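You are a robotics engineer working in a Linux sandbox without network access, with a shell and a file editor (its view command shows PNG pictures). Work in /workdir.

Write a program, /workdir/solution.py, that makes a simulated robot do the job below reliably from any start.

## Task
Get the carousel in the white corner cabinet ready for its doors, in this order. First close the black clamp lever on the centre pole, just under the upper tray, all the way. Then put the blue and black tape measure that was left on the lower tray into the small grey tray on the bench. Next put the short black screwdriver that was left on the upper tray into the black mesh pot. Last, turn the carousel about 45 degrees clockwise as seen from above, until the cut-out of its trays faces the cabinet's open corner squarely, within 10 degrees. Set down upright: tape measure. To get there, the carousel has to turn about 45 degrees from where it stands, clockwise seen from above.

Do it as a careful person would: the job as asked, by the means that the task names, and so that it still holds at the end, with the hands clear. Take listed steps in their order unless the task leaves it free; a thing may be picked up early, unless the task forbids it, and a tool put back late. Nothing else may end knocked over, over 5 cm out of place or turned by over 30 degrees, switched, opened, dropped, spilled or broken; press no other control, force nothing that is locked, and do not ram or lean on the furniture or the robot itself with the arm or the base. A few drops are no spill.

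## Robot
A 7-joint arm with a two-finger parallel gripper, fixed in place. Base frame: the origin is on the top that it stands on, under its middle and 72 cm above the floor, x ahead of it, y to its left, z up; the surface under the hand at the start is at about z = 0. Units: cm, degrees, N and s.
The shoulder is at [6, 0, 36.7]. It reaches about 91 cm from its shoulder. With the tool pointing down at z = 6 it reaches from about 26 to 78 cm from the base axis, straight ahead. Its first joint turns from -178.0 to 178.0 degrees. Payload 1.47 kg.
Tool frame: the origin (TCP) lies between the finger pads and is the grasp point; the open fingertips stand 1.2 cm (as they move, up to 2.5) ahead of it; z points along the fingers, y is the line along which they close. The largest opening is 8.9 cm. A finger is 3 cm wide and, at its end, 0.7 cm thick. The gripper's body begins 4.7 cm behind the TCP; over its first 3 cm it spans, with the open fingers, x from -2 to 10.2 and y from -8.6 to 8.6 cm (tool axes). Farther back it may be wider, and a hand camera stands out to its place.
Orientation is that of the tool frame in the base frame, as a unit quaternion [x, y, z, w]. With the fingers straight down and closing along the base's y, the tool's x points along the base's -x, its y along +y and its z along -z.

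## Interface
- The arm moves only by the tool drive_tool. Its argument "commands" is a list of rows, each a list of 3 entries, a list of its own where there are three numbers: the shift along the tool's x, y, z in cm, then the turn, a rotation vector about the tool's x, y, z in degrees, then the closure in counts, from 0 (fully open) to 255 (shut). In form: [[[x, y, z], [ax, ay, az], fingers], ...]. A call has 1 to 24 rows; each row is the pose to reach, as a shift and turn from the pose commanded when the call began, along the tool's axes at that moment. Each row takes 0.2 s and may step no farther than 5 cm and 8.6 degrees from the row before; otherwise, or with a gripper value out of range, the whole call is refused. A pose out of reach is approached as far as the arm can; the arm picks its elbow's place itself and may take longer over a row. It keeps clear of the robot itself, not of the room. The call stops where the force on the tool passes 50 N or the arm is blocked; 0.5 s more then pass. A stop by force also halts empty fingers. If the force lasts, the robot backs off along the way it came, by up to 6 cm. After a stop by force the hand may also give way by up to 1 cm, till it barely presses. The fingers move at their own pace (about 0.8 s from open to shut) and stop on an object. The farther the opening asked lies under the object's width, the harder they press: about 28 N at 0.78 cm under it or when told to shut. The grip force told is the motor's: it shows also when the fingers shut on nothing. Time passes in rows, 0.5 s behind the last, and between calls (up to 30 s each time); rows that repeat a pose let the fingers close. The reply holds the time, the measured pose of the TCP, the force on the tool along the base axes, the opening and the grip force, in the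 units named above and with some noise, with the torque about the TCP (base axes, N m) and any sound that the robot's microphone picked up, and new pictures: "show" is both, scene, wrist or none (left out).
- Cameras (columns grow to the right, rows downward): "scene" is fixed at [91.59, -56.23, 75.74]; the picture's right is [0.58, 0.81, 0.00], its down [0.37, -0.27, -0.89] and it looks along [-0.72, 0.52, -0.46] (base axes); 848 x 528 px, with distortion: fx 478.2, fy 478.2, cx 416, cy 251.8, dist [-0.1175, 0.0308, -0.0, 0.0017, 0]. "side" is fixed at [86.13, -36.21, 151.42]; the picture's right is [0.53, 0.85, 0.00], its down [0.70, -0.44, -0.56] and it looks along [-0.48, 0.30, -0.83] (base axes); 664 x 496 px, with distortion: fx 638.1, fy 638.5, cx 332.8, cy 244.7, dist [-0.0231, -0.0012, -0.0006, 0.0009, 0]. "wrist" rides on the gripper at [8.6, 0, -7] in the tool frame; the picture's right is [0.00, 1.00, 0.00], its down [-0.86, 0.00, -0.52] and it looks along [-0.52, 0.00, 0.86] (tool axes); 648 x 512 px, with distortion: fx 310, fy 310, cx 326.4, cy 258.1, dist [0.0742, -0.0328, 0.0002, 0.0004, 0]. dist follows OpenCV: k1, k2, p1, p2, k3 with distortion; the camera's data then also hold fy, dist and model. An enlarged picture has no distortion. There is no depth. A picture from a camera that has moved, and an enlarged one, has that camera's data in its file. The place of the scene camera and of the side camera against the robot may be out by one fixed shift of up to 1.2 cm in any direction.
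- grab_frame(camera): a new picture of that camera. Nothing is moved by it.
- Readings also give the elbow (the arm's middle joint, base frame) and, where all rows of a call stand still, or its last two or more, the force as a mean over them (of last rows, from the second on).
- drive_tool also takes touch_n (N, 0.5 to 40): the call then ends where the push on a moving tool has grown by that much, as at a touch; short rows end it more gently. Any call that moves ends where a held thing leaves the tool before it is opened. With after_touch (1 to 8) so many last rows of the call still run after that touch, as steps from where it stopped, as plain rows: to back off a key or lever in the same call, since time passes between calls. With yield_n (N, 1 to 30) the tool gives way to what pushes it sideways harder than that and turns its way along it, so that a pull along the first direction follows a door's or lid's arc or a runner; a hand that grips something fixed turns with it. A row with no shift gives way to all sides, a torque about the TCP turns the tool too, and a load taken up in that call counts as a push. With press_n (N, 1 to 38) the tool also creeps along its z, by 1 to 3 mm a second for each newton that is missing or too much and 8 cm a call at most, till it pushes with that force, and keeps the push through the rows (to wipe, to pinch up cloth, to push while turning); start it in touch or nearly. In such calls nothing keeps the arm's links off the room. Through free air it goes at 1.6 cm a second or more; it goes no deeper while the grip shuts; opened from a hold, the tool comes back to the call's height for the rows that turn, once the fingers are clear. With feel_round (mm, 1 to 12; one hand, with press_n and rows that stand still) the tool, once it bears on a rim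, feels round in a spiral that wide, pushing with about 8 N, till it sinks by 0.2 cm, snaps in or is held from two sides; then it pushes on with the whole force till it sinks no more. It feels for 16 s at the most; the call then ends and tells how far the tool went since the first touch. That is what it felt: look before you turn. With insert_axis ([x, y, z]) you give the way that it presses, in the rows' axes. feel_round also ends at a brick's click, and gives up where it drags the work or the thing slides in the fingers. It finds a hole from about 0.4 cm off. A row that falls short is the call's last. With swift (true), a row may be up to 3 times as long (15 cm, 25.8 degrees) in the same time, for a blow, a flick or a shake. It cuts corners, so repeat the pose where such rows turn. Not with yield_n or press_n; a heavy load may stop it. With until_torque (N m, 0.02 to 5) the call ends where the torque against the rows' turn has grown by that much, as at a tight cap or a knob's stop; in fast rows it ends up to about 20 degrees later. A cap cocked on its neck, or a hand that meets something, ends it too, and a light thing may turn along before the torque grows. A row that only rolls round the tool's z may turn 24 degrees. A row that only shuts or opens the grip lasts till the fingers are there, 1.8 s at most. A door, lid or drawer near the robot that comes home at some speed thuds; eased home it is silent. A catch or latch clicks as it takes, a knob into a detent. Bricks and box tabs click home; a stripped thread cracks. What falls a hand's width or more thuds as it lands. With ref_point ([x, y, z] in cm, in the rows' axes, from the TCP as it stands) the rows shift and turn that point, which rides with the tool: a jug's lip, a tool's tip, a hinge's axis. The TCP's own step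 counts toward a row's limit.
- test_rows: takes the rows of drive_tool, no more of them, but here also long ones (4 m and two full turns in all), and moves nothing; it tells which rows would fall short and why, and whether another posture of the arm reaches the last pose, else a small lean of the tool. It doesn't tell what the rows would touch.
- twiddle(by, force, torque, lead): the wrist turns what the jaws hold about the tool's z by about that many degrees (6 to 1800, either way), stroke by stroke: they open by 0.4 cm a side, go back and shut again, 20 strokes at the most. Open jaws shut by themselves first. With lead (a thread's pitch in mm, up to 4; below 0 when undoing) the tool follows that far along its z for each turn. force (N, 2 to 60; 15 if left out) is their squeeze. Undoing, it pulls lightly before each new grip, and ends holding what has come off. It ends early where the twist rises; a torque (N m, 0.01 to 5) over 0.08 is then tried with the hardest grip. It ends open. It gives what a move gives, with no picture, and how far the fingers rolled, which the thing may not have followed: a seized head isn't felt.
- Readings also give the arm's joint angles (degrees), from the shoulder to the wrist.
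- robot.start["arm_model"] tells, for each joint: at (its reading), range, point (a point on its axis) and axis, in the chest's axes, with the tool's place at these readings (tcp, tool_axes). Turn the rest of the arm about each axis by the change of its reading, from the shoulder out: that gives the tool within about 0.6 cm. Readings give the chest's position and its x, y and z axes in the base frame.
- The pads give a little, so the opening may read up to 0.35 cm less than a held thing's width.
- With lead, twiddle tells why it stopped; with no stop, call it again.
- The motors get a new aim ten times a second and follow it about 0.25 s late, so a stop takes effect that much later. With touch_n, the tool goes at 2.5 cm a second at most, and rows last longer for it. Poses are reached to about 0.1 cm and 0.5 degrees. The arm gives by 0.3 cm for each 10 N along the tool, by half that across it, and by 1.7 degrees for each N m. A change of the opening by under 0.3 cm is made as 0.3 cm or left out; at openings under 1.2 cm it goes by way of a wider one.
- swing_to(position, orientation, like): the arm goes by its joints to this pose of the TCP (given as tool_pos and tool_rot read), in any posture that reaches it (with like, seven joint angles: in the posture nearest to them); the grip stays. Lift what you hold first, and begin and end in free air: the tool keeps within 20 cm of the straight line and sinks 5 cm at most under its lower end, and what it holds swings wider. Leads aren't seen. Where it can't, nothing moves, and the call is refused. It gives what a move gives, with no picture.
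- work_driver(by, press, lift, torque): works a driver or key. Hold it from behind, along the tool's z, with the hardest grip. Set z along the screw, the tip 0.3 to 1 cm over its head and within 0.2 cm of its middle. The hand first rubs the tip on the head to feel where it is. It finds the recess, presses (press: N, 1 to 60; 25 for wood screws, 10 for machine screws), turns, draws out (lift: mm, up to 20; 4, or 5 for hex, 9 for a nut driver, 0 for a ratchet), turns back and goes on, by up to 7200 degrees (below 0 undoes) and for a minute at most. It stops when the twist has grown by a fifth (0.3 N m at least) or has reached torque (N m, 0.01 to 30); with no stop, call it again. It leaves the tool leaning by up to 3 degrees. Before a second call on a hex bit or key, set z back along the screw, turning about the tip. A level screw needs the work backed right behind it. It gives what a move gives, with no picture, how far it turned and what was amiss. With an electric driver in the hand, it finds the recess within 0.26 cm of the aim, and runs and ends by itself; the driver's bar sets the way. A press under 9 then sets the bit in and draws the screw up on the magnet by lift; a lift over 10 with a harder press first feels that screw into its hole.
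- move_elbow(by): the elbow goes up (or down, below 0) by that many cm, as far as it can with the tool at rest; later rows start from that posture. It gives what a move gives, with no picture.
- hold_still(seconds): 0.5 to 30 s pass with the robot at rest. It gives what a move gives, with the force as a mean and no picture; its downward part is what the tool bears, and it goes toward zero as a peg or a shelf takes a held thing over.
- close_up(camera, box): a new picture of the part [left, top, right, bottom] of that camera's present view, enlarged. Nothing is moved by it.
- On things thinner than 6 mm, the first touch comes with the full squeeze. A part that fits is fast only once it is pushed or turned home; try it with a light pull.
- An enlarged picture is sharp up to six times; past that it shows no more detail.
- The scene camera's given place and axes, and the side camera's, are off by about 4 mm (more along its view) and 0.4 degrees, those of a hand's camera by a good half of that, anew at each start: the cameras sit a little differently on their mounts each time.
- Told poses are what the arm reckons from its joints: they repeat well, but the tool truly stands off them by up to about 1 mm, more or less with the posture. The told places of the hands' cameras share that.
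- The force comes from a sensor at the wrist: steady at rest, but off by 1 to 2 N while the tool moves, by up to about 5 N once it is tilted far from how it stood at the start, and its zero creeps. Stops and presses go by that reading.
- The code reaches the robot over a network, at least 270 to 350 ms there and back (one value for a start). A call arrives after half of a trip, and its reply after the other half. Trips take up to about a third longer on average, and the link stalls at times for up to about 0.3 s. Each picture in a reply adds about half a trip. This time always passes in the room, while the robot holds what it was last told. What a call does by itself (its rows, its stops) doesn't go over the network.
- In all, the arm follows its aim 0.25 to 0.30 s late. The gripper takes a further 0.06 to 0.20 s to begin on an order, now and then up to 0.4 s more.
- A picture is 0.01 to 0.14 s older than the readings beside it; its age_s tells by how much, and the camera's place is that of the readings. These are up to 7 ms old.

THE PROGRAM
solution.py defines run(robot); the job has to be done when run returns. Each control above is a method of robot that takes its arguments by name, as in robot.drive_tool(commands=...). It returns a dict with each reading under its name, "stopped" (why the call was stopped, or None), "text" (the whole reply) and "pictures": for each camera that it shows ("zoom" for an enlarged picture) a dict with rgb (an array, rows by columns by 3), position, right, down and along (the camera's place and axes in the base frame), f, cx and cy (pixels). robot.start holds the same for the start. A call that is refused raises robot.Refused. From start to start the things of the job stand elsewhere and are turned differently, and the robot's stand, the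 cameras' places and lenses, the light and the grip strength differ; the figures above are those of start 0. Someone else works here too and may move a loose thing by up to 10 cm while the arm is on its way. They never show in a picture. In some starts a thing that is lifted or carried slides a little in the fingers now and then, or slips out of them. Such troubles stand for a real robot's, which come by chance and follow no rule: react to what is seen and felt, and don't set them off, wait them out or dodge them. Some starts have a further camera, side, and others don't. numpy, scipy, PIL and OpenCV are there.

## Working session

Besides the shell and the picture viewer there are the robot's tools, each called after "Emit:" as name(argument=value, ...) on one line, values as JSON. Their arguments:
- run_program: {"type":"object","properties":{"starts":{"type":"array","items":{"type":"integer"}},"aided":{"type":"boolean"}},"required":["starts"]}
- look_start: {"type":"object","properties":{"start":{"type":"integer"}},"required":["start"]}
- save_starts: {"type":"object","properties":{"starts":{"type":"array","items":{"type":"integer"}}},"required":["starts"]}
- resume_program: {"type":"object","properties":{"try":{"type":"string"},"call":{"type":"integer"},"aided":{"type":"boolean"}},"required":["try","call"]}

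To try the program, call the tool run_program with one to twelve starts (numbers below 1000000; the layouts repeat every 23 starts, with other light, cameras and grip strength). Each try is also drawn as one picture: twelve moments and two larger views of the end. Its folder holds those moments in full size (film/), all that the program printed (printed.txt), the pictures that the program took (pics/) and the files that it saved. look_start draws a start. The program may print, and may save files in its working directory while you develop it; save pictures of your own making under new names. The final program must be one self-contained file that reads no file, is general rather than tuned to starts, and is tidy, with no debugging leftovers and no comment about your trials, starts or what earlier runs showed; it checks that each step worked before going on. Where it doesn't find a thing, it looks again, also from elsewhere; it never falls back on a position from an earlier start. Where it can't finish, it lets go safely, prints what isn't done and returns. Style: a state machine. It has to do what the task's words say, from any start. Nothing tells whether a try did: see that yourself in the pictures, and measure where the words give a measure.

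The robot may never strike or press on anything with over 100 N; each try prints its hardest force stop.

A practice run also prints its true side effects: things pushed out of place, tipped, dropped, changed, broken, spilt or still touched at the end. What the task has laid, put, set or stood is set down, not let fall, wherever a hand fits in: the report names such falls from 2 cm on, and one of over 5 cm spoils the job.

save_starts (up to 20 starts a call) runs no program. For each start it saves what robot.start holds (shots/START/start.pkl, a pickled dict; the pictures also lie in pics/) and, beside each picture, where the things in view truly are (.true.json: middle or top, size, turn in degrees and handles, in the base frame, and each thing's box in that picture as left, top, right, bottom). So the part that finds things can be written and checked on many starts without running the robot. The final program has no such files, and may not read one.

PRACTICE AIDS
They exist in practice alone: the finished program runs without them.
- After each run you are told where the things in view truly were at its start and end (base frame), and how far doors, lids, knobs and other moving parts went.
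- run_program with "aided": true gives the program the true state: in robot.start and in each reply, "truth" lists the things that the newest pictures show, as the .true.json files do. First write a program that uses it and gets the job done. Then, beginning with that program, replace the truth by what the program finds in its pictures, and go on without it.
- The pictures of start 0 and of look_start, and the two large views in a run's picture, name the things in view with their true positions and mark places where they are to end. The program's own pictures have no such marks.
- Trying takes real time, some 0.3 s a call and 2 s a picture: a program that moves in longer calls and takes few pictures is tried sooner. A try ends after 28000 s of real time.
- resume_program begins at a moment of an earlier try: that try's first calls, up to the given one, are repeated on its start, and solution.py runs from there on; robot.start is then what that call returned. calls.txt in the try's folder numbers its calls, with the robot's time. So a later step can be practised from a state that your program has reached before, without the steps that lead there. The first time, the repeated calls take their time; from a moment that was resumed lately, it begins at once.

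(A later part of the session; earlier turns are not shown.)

Emit:
run_program(starts=[5,4], aided=true)

```text
start 5: the program ran to its end; ended at 4 s after 8 calls; force stops 0; side effects: none; picture: runs/003_start5/film.png
truly, at the start (base frame, cm): tray clamp lever middle [17.7, 59.4, 30.8], turned to 70.0 degrees (shut 0.0, open 70.0); tape measure middle [9.7, 36.3, 12.7], turned -61.0 degrees; grey fittings tray top [34.5, -31.1, 0.3], turned -16.0 degrees; stubby screwdriver middle [20.9, 32.0, 42.6], turned -149.0 degrees; pen pot middle [13.5, -21.3, 4.9], turned -145.0 degrees; carousel middle [22.4, 67.8, 16.2], turned to 45.0 degrees (shut 0.0, open 360.0)
truly, at the end (base frame, cm): tray clamp lever middle [17.7, 59.4, 30.8], turned to 70.0 degrees (shut 0.0, open 70.0); tape measure middle [9.7, 36.3, 12.7], turned -61.0 degrees; grey fittings tray top [34.5, -31.1, 0.3], turned -16.0 degrees; stubby screwdriver middle [20.9, 32.0, 42.6], turned -149.0 degrees; pen pot middle [13.5, -21.3, 4.9], turned -145.0 degrees; carousel middle [22.4, 67.8, 16.2], turned to 45.0 degrees (shut 0.0, open 360.0)
truly, parts that move: tray clamp lever turns from 0 (shut) to 70 (open) degrees: 70 at the start, 70 to 70 on the way, 70 at the end; carousel turns from 0 (shut) to 360 (open) degrees: 45 at the start, 45 to 45 on the way, 45 at the end
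oat64(2.7851144479193977), np.float64(725.8625939761396), np.float64(233.3373109393105)] {'position': array([ 57.34, -97.85,  48.45]), 'right': array([0.884 , 0.4675, 0.    ]), 'down': array([ 0.1307, -0.2471, -0.9601]), 'along': array([-0.4489,  0.8487, -0.2795]), 'f': 1173.4, 'cx': 71.9, 'cy': 566.8, 'age_s': 0.079, 'rgb': (527, 848, 3)} 2.14 times; it has an f, cx and cy of its own
scene [np.float64(404.0085251395826), 0, np.float64(719.0985304846131), np.float64(76.12493268113542)] {'position': array([ 57.34, -97.85,  48.45]), 'right': array([0.884 , 0.4675, 0.    ]), 'down': array([ 0.1307, -0.2471, -0.9601]), 'along': array([-0.4489,  0.8487, -0.2795]), 'f': 1396.5, 'cx': 31.8, 'cy': 780.4, 'age_s': 0.046, 'rgb': (527, 848, 3)} 2.55 times; it has an f, cx and cy of its own
side [np.float64(411.9144580526599), np.float64(156.6567781743472), np.float64(516.8642486260968), np.float64(235.3691211044249)] {'position': array([ 143.9 , -129.61,   61.35]), 'right': array([0.7048, 0.7094, 0.    ]), 'down': array([ 0.1483, -0.1474, -0.9779]), 'along': array([-0.6937,  0.6892, -0.2091]), 'f': 4113.1, 'cx': -491.6, 'cy': 558.6, 'age_s': 0.092, 'rgb': (498, 664, 3)} 6.29 times; it has an f, cx and cy of its own
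side [np.float64(357.1656154728701), np.float64(220.57537074617528), np.float64(447.2707637418152), np.float64(288.1542319478841)] {'position': array([ 143.9 , -129.61,   61.35]), 'right': array([0.7048, 0.7094, 0.    ]), 'down': array([ 0.1483, -0.1474, -0.9779]), 'along': array([-0.6937,  0.6892, -0.2091]), 'f': 4785.3, 'cx': -174.9, 'cy': 180.7, 'age_s': 0.039, 'rgb': (498, 664, 3)} 7.32 times; it has an f, cx and cy of its own
side [np.float64(345.0954476814798), np.float64(73.31398597476597), np.float64(592.8193504849637), np.float64(259.10691307737886)] {'position': array([ 143.9 , -129.61,   61.35]), 'right': array([0.7048, 0.7094, 0.    ]), 'down': array([ 0.1483, -0.1474, -0.9779]), 'along': array([-0.6937,  0.6892, -0.2091]), 'f': 1744.4, 'cx': -31.6, 'cy': 459.4, 'age_s': 0.083, 'rgb': (498, 664, 3)} 2.67 times; it has an f, cx and cy of its own
side [np.float64(282.11653015193247), 0, np.float64(481.6902789758259), np.float64(148.92355607919438)] {'position': array([ 143.9 , -129.61,   61.35]), 'right': array([0.7048, 0.7094, 0.    ]), 'down': array([ 0.1483, -0.1474, -0.9779]), 'along': array([-0.6937,  0.6892, -0.2091]), 'f': 2173.3, 'cx': 169.7, 'cy': 817.4, 'age_s': 0.057, 'rgb': (498, 664, 3)} 3.33 times; it has an f, cx and cy of its own

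start 4: the program ran to its end; ended at 4 s after 8 calls; force stops 0; side effects: none; picture: runs/003_start4/film.png
truly, at the start (base frame, cm): tray clamp lever middle [14.2, 63.0, 30.8], turned to 70.0 degrees (shut 0.0, open 70.0); tape measure middle [10.1, 45.4, 12.7], turned 169.0 degrees; grey fittings tray top [35.0, -33.1, 0.3], turned -145.0 degrees; stubby screwdriver middle [11.9, 53.2, 42.6], turned 104.0 degrees; pen pot middle [18.3, -22.3, 4.9], turned -67.0 degrees; carousel middle [18.8, 71.3, 16.2], turned to 45.0 degrees (shut 0.0, open 360.0); upper left door holder middle [24.1, 48.3, 82.1], turned to 18.0 degrees (shut 0.0, open 19.0); upper carousel tray middle [18.0, 72.5, 40.0], slid to -7.0 (shut 0.0, open 12.0)
truly, at the end (base frame, cm): tray clamp lever middle [14.2, 63.0, 30.8], turned to 70.0 degrees (shut 0.0, open 70.0); tape measure middle [10.1, 45.4, 12.7], turned 169.0 degrees; grey fittings tray top [35.0, -33.1, 0.3], turned -145.0 degrees; stubby screwdriver middle [11.9, 53.2, 42.6], turned 104.0 degrees; pen pot middle [18.3, -22.3, 4.9], turned -67.0 degrees; carousel middle [18.8, 71.3, 16.2], turned to 45.0 degrees (shut 0.0, open 360.0); upper left door holder middle [24.1, 48.3, 82.1], turned to 18.0 degrees (shut 0.0, open 19.0); upper carousel tray middle [18.0, 72.5, 40.0], slid to -7.0 (shut 0.0, open 12.0)
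truly, parts that move: tray clamp lever turns from 0 (shut) to 70 (open) degrees: 70 at the start, 70 to 70 on the way, 70 at the end; carousel turns from 0 (shut) to 360 (open) degrees: 45 at the start, 45 to 45 on the way, 45 at the end; upper left door holder turns from 0 (shut) to 19 (open) degrees: 18 at the start, 18 to 18 on the way, 18 at the end; upper carousel tray slides from 0 (shut) to 120 (open) mm: -70 at the start, -70 to -70 on the way, -70 at the end
(6.743945987868983), np.float64(665.3488539586398), np.float64(219.59000577275344)] {'position': array([ 46.94, -99.78,  49.21]), 'right': array([0.9357, 0.3529, 0.    ]), 'down': array([ 0.1058, -0.2806, -0.954 ]), 'along': array([-0.3367,  0.8926, -0.2999]), 'f': 1230.1, 'cx': 160.9, 'cy': 603.5, 'age_s': 0.097, 'rgb': (527, 848, 3)} 2.34 times; it has an f, cx and cy of its own
scene [np.float64(368.36320934322015), 0, np.float64(574.8091182439086), np.float64(44.575294552574604)] {'position': array([ 46.94, -99.78,  49.21]), 'right': array([0.9357, 0.3529, 0.    ]), 'down': array([ 0.1058, -0.2806, -0.954 ]), 'along': array([-0.3367,  0.8926, -0.2999]), 'f': 2094.7, 'cx': 197.2, 'cy': 1204.4, 'age_s': 0.082, 'rgb': (527, 848, 3)} 3.98 times; it has an f, cx and cy of its own
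side [np.float64(338.8423730065704), np.float64(151.05139346849143), np.float64(436.8125900456012), np.float64(224.52905624776457)] {'position': array([  65.62, -171.58,   60.07]), 'right': array([0.9553, 0.2956, 0.    ]), 'down': array([ 0.0612, -0.1978, -0.9783]), 'along': array([-0.2892,  0.9346, -0.2071]), 'f': 4425.1, 'cx': -35.2, 'cy': 635.8, 'age_s': 0.062, 'rgb': (498, 664, 3)} 6.77 times; it has an f, cx and cy of its own
side [np.float64(321.65503531920115), np.float64(212.61573869591535), np.float64(407.40822447693847), np.float64(276.9306305642183)] {'position': array([  65.62, -171.58,   60.07]), 'right': array([0.9553, 0.2956, 0.    ]), 'down': array([ 0.0612, -0.1978, -0.9783]), 'along': array([-0.2892,  0.9346, -0.2071]), 'f': 5048.2, 'cx': 90.9, 'cy': 254.3, 'age_s': 0.123, 'rgb': (498, 664, 3)} 7.72 times; it has an f, cx and cy of its own
side [np.float64(287.83572847954485), np.float64(73.27500403882789), np.float64(517.4752387618704), np.float64(245.5046367505721)] {'position': array([  65.62, -171.58,   60.07]), 'right': array([0.9553, 0.2956, 0.    ]), 'down': array([ 0.0612, -0.1978, -0.9783]), 'along': array([-0.2892,  0.9346, -0.2071]), 'f': 1882.3, 'cx': 132.2, 'cy': 496.0, 'age_s': 0.061, 'rgb': (498, 664, 3)} 2.88 times; it has an f, cx and cy of its own
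side [np.float64(280.221463710641), 0, np.float64(436.7482009344646), np.float64(111.69698365697052)] {'position': array([  65.62, -171.58,   60.07]), 'right': array([0.9553, 0.2956, 0.    ]), 'down': array([ 0.0612, -0.1978, -0.9783]), 'along': array([-0.2892,  0.9346, -0.2071]), 'f': 2773.8, 'cx': 225.0, 'cy': 1052.9, 'age_s': 0.111, 'rgb': (498, 664, 3)} 4.24 times; it has an f, cx and cy of its own
```

```bash
cd /workdir; ls -R runs | head -80; cat runs/003_start5/calls.txt; python3 - <<'E'
import cv2,numpy as np,glob
for r in ['003_start5','003_start4']:
    fs=sorted(glob.glob(f'/workdir/runs/{r}/pics/*zoom*.png'))
    ims=[cv2.resize(cv2.imread(f),(800,560)) for f in fs]
    ims=[(255*(i/255.)**0.7).astype(np.uint8) for i in ims]
    sel=[ims[i] for i in (0,1,2,4,6,7)]
    cv2.imwrite(f'/workdir/m_{r}.png',np.vstack([np.hstack(sel[i:i+2]) for i in range(0,6,2)]))
E
```

```text
runs:
003_start4
003_start5

runs/003_start4:
calls.txt
film
film.png
pics
printed.txt
solution.py

runs/003_start4/film:
00_0s.png
01_0s.png
02_0s.png
03_0s.png
04_0s.png
05_0s.png
06_4s.png
07_4s.png
08_4s.png
09_4s.png
10_4s.png
11_4s.png

runs/003_start4/pics:
000_scene.json
000_scene.png
000_side.json
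000_side.png
000_wrist.json
000_wrist.png
001_zoom.json
001_zoom.png
002_zoom.json
002_zoom.png
003_zoom.json
003_zoom.png
004_zoom.json
004_zoom.png
005_zoom.json
005_zoom.png
006_zoom.json
006_zoom.png
007_zoom.json
007_zoom.png
008_zoom.json
008_zoom.png

runs/003_start5:
calls.txt
film
film.png
pics
printed.txt
solution.py

runs/003_start5/film:
00_0s.png
01_0s.png
02_0s.png
03_0s.png
04_0s.png
05_0s.png
06_4s.png
07_4s.png
08_4s.png
09_4s.png
10_4s.png
11_4s.png

runs/003_start5/pics:
000_scene.json
000_scene.png
000_side.json
000_side.png
000_wrist.json
000_wrist.png
001_zoom.json
1 0.2 s close_up
2 0.6 s close_up
3 1.1 s close_up
4 1.6 s close_up
5 2.1 s close_up
6 2.6 s close_up
7 3.1 s close_up
8 3.6 s close_up
```

View /workdir/m_003_start5.png

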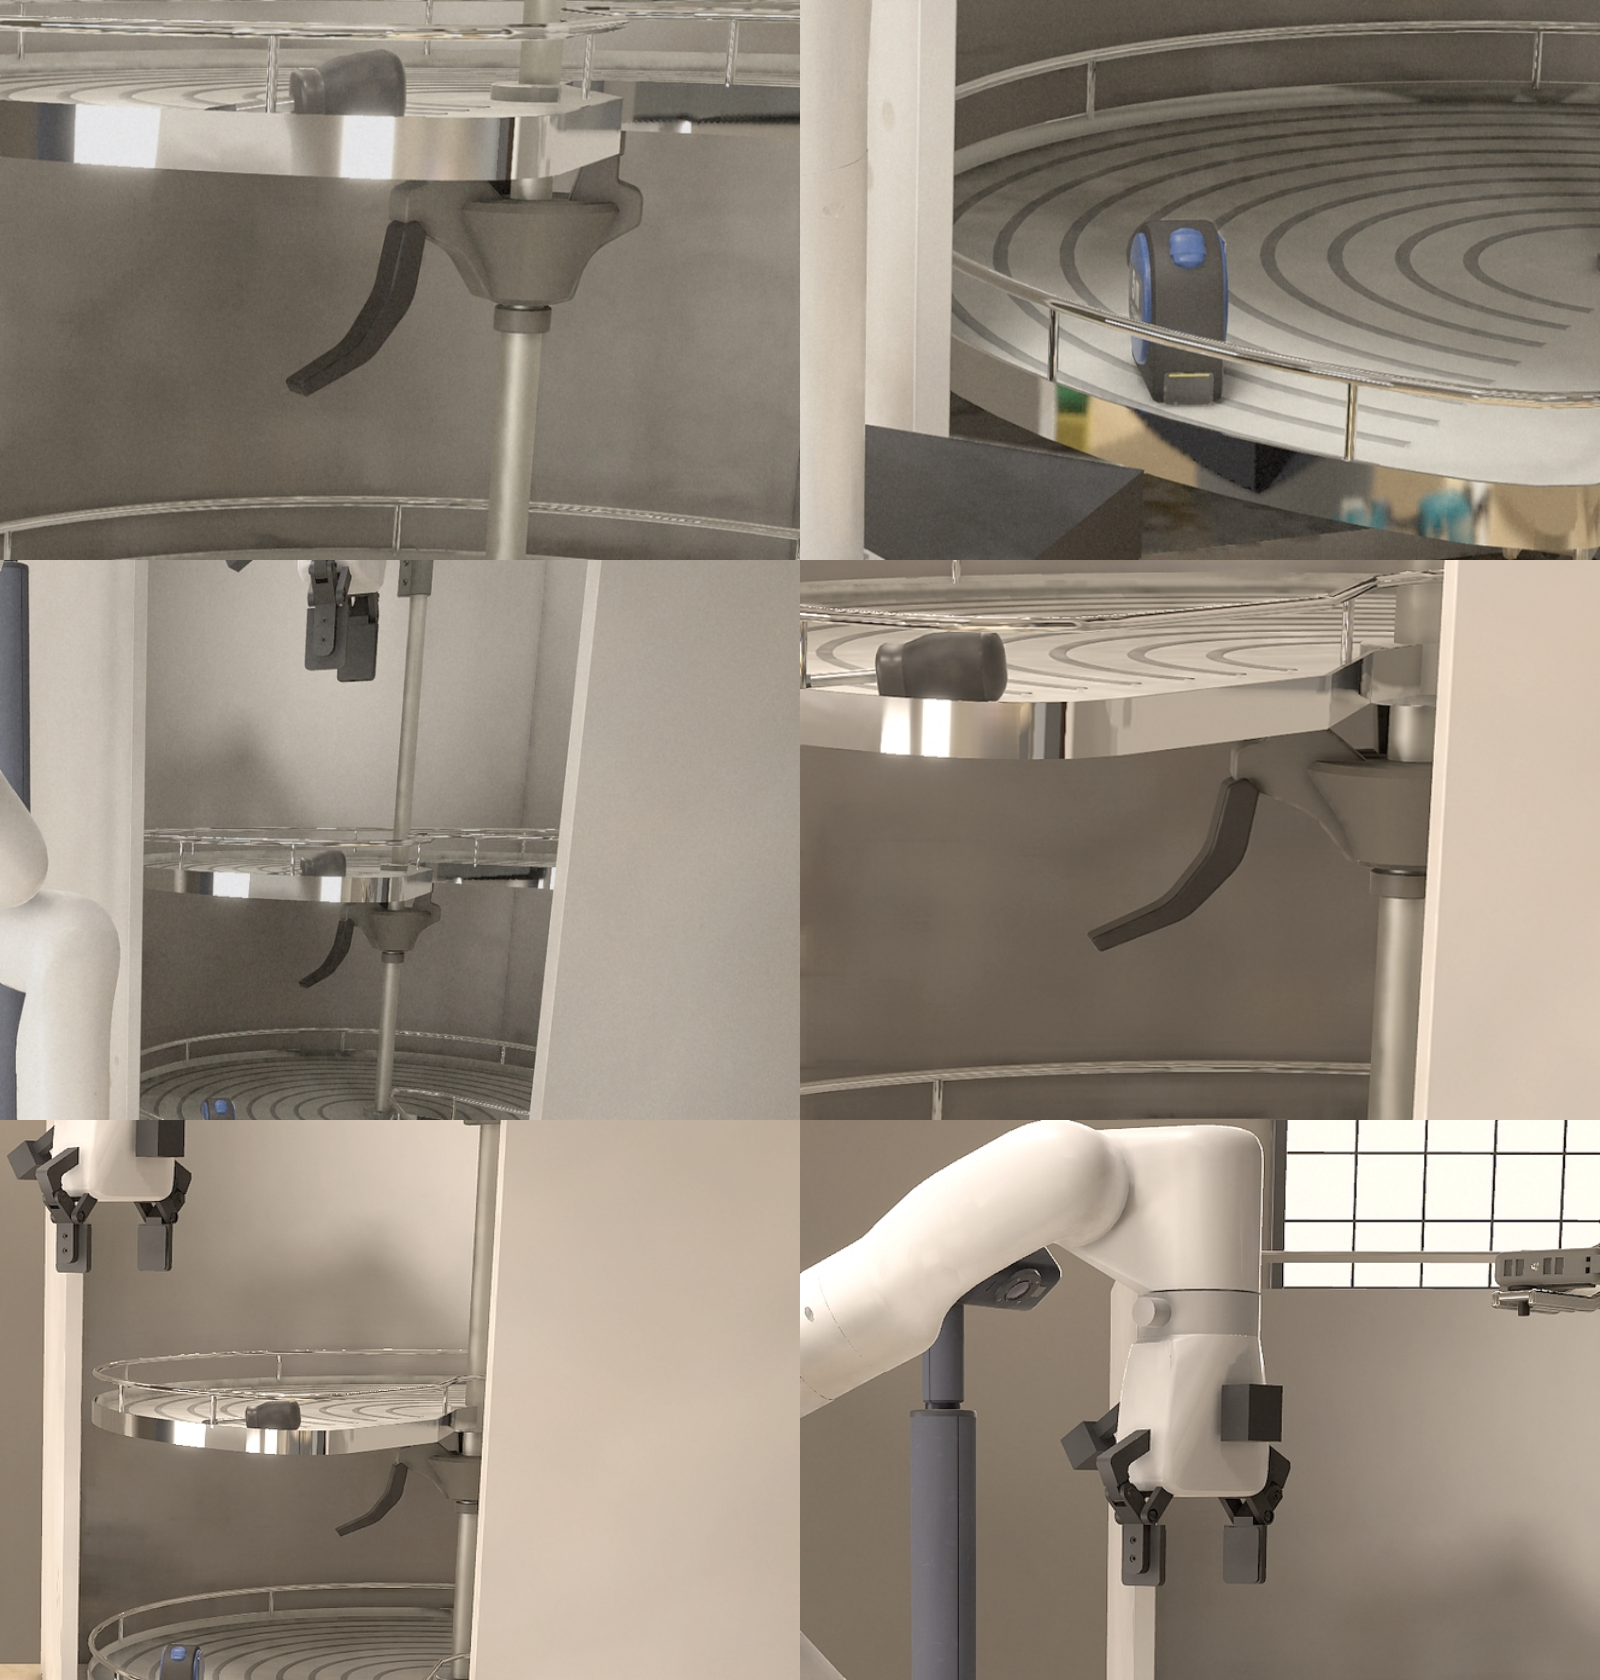

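View /workdir/m_003_start4.png

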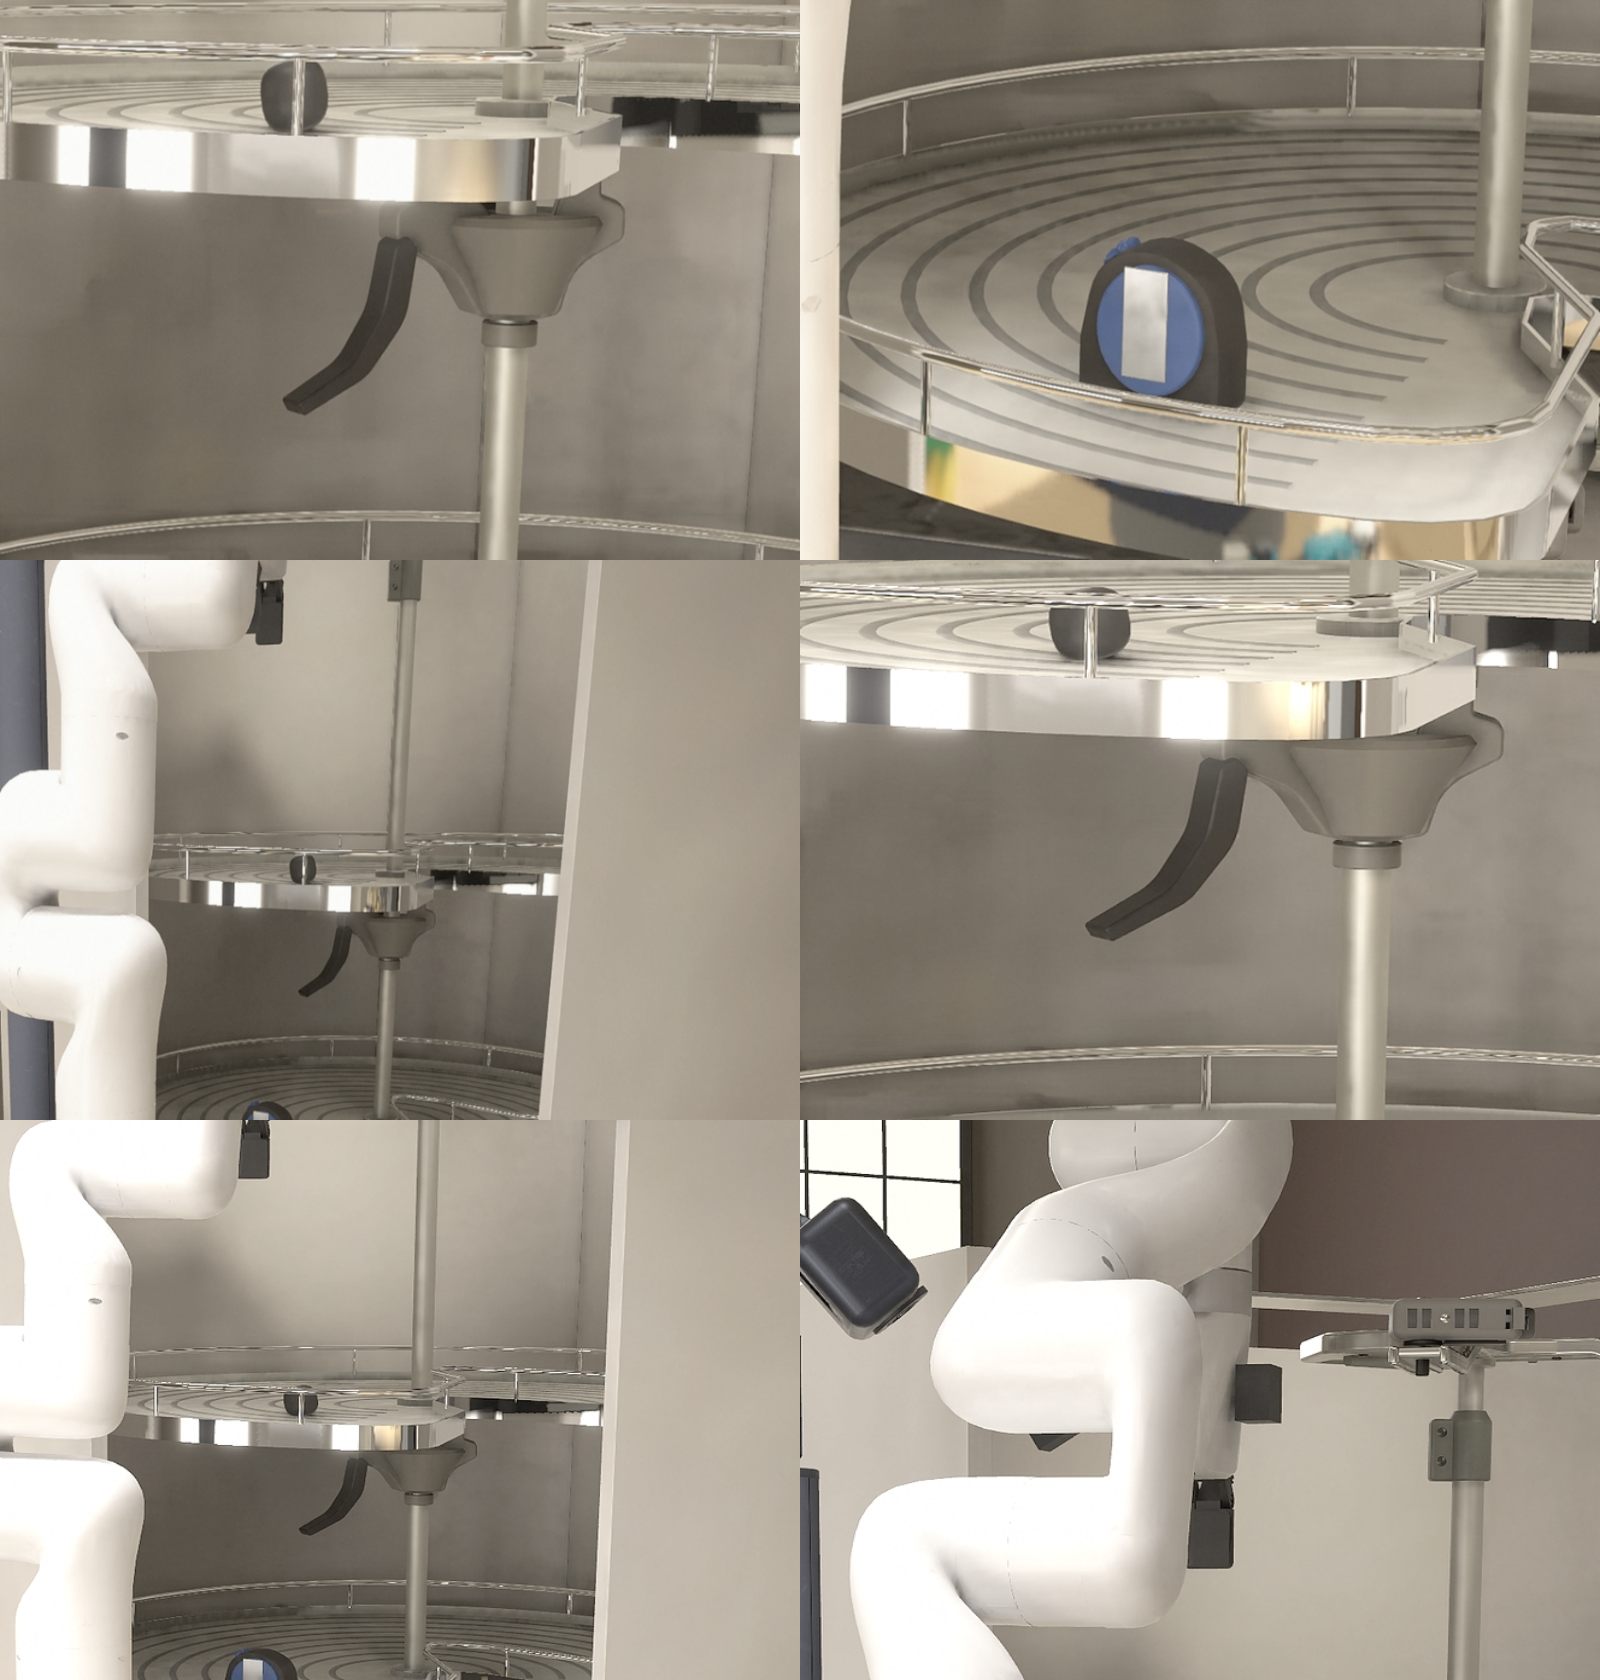

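```bash
cd /workdir; mkdir -p dev; cat > dev/t1.py <<'E'
import pickle,numpy as np
from scipy.spatial.transform import Rotation as R
np.set_printoptions(precision=3,suppress=True,linewidth=160)
for s in [0,4,14]:
    d=pickle.load(open(f'/workdir/shots/{s}/start.pkl','rb'));m=d['arm_model']
    P=np.array(m['point']);A=np.array(m['axis']);tcp=np.array(m['tcp']);T=np.array(m['tool_axes'])
    for i in range(7):
        r=R.from_rotvec(-np.radians(m['at'][i])*A[i]/np.linalg.norm(A[i]))
        P[i+1:]=r.apply(P[i+1:]-P[i])+P[i] if i<6 else P[7:]
        if i<6:A[i+1:]=r.apply(A[i+1:])
        tcp=r.apply(tcp-P[i])+P[i];T=r.apply(T)
    print(np.hstack([P,A]),tcp,T,m['range'])
E
python3 dev/t1.py
```

```text
[[ 6.     0.     0.     0.     0.     1.   ]
 [ 6.     0.     0.     0.     1.     0.   ]
 [ 5.997 -0.    29.302 -0.     0.     1.   ]
 [11.254  0.001 29.304  0.     1.     0.   ]
 [ 3.498  0.006 63.549 -0.    -0.     1.   ]
 [ 3.498  0.006 63.549  0.     1.     0.   ]
 [-4.105 -0.002 73.251 -0.    -0.     1.   ]] [-4.105 -0.002 88.231] [[-1. -0. -0.]
 [ 0. -1. -0.]
 [-0. -0.  1.]] [[-175.0, 175.0], [-116.0, 118.0], [-175.0, 175.0], [-3.0, 181.0], [-175.0, 175.0], [-95.0, 178.0], [-175.0, 175.0]]
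[[ 6.     0.     0.     0.     0.     1.   ]
 [ 6.     0.     0.     0.     1.     0.   ]
 [ 6.004  0.    29.301  0.    -0.     1.   ]
 [11.254  0.    29.303 -0.     1.    -0.   ]
 [ 3.505 -0.003 63.55   0.    -0.     1.   ]
 [ 3.505 -0.003 63.55  -0.     1.     0.   ]
 [-4.091 -0.001 73.25  -0.    -0.     1.   ]] [-4.092 -0.009 88.23 ] [[-1. -0. -0.]
 [ 0. -1. -0.]
 [-0. -0.  1.]] [[-175.0, 175.0], [-116.0, 118.0], [-175.0, 175.0], [-3.0, 181.0], [-175.0, 175.0], [-95.0, 178.0], [-175.0, 175.0]]
[[ 6.     0.     0.     0.     0.     1.   ]
 [ 6.     0.     0.     0.     1.     0.   ]
 [ 6.002  0.    29.303  0.    -0.     1.   ]
 [11.256 -0.001 29.3    0.     1.     0.   ]
 [ 3.511 -0.003 63.552  0.     0.     1.   ]
 [ 3.511 -0.003 63.552 -0.     1.     0.   ]
 [-4.08   0.001 73.249  0.    -0.     1.   ]] [-4.071  0.    88.229] [[-1. -0.  0.]
 [ 0. -1. -0.]
 [ 0. -0.  1.]] [[-175.0, 175.0], [-116.0, 118.0], [-175.0, 175.0], [-3.0, 181.0], [-175.0, 175.0], [-95.0, 178.0], [-175.0, 175.0]]
```

View /workdir/runs/003_start4/film.png

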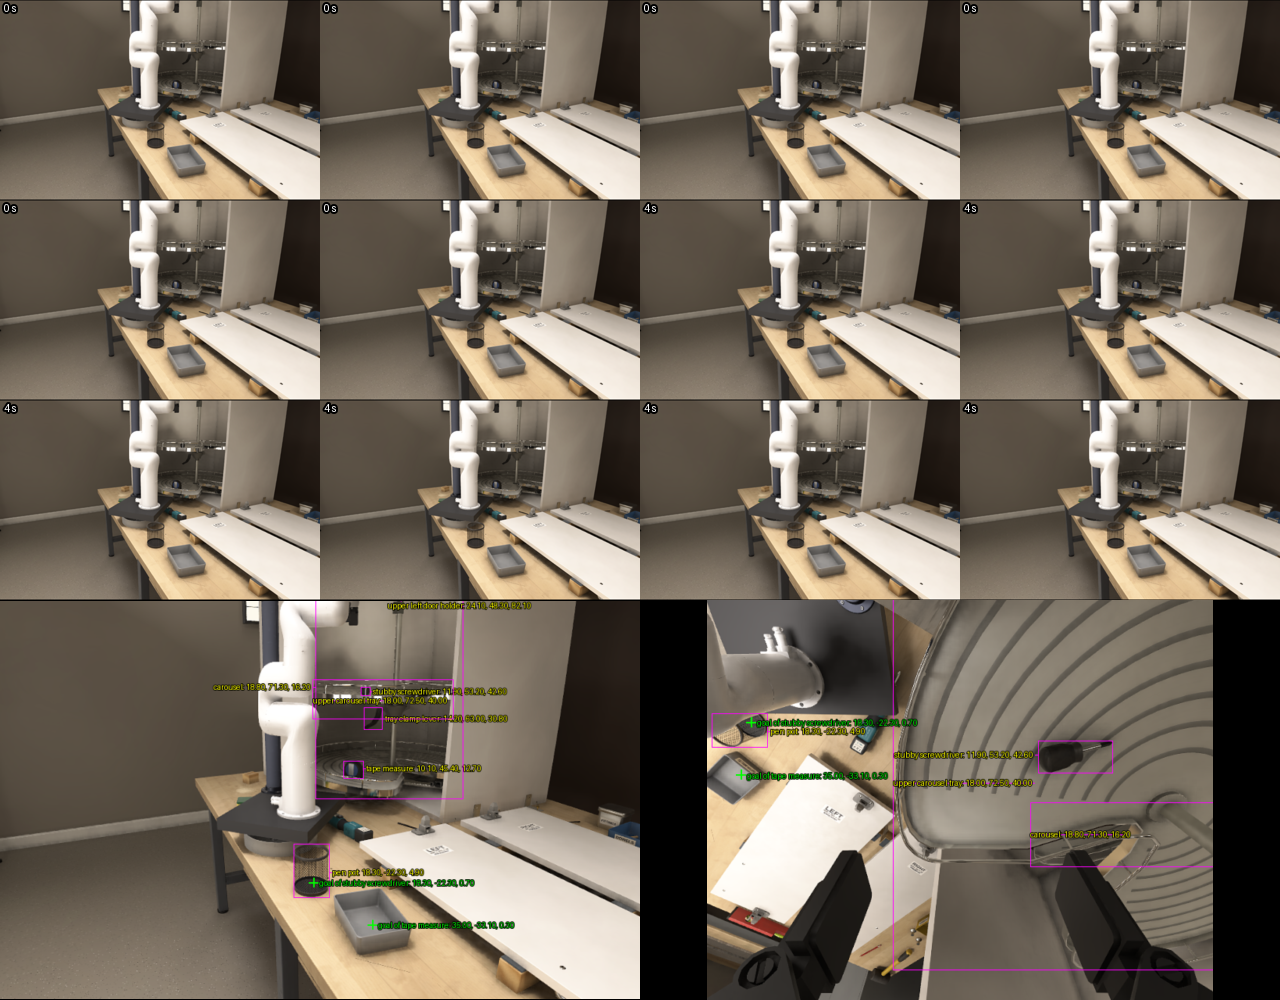

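```bash
cd /workdir; cat > dev/u.py <<'E'
import pickle,json,numpy as np,cv2,glob,os
from scipy.spatial.transform import Rotation as R
np.set_printoptions(precision=2,suppress=True,linewidth=170)
def start(s): return pickle.load(open(f'/workdir/shots/{s}/start.pkl','rb'))
def truth(s):
    T={}
    for f in glob.glob(f'/workdir/shots/{s}/pics/*.true.json'):
        for t in json.load(open(f))['things']: T[t['name']]=t
    return T
def cab(s):
    C=truth(s%23)['carousel'];P=np.array(C['pivot'][:2]);h=np.array(C['handles'])[:,:2].mean(0)-P
    a=round((np.degrees(np.arctan2(h[1],h[0]))-45)/45)*45
    M=np.eye(4);M[:3,:3]=R.from_euler('z',a,degrees=True).as_matrix();M[:2,3]=P
    return M
def loadpic(f):
    c=json.load(open(f[:-4]+'.json'))
    for k in ('position','right','down','along','dist'):
        if k in c:c[k]=np.array(c[k],float)
    c['rgb']=cv2.imread(f)[:,:,::-1].copy();return c
def tocab(c,M):
    c=dict(c);Ri=M[:3,:3].T
    c['position']=Ri@(c['position']-M[:3,3])
    for k in('right','down','along'):c[k]=Ri@c[k]
    return c
def proj(c,P):
    v=np.asarray(P,float)-c['position'];z=v@c['along'];z=np.where(z<1e-3,np.nan,z)
    x=v@c['right']/z;y=v@c['down']/z
    if 'dist' in c:
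        k1,k2,p1,p2,k3=c['dist'];r2=x*x+y*y;r2=np.where(r2>2.2,np.nan,r2);g=1+r2*(k1+r2*(k2+r2*k3))
        x,y=x*g+2*p1*x*y+p2*(r2+2*x*x),y*g+p1*(r2+2*y*y)+2*p2*x*y
    return np.stack([c['cx']+c['f']*x,c['cy']+c.get('fy',c['f'])*y],-1)
def ray(c,uv):
    K=np.array([[c['f'],0,c['cx']],[0,c.get('fy',c['f']),c['cy']],[0,0,1]])
    n=cv2.undistortPoints(np.array(uv,float).reshape(-1,1,2),K,np.array(c.get('dist',np.zeros(5)),float)).reshape(-1,2)
    d=n[:,:1]*c['right']+n[:,1:]*c['down']+c['along'];return d/np.linalg.norm(d,axis=1,keepdims=True)
def onz(c,uv,z):
    d=ray(c,uv);return c['position']+d*((z-c['position'][2])/d[:,2:])
def tri(obs):
    A=np.zeros((3,3));b=np.zeros(3)
    for c,uv in obs:
        d=ray(c,uv)[0];Q=np.eye(3)-np.outer(d,d);A+=Q;b+=Q@c['position']
    p=np.linalg.solve(A,b);return p,[np.round(proj(c,p)-uv,1) for c,uv in obs]
def plane(c,o,a,b,ra,rb,res,grid=10,gamma=0.8):
    A,B=np.meshgrid(np.arange(ra[0],ra[1],res),np.arange(rb[1],rb[0],-res))
    uv=np.nan_to_num(proj(c,np.array(o)+A[...,None]*np.array(a)+B[...,None]*np.array(b)),nan=-9).astype(np.float32)
    im=cv2.remap(c['rgb'][:,:,::-1].copy(),uv[...,0],uv[...,1],cv2.INTER_LINEAR)
    im=(255*(im/255.)**gamma).astype(np.uint8)
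    if grid:
        o2=im.copy()
        for x in np.arange(np.ceil(ra[0]/grid)*grid,ra[1],grid):
            i=int(round((x-ra[0])/res));cv2.line(o2,(i,0),(i,9999),(0,255,255),1);cv2.putText(im,'%g'%x,(i+2,12),0,.45,(0,0,255),1);cv2.putText(o2,'%g'%x,(i+2,12),0,.45,(0,0,255),1)
        for y in np.arange(np.ceil(rb[0]/grid)*grid,rb[1],grid):
            i=int(round((rb[1]-y)/res));cv2.line(o2,(0,i),(9999,i),(0,255,255),1);cv2.putText(im,'%g'%y,(2,i-2),0,.45,(0,0,255),1);cv2.putText(o2,'%g'%y,(2,i-2),0,.45,(0,0,255),1)
        im=cv2.addWeighted(im,.7,o2,.3,0)
    return im
def top(c,z,rx,ry,res,**k): return plane(c,[0,0,z],[1,0,0],[0,1,0],rx,ry,res,**k)
def mont(ims,n,f,size=None):
    if size: ims=[cv2.resize(i,size,interpolation=cv2.INTER_AREA) for i in ims]
    ims=list(ims)
    while len(ims)%n: ims.append(ims[0]*0)
    cv2.imwrite(f,np.vstack([np.hstack(ims[i:i+n]) for i in range(0,len(ims),n)]))
E
cd dev; python3 - <<'E'
from u import *
ims=[top(tocab(start(s)['pictures']['wrist'],cab(s)),40.9,(-30,50),(-45,45),0.1) for s in (4,14)]
mont(ims,2,'/workdir/m.png')
ims=[top(tocab(start(s)['pictures'][c],cab(s)),0,(-40,110),(-70,110),0.2) for s,c in ((0,'side'),(18,'wrist'))]
mont(ims,2,'/workdir/m2.png')
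E
```

```text
(no output)
```

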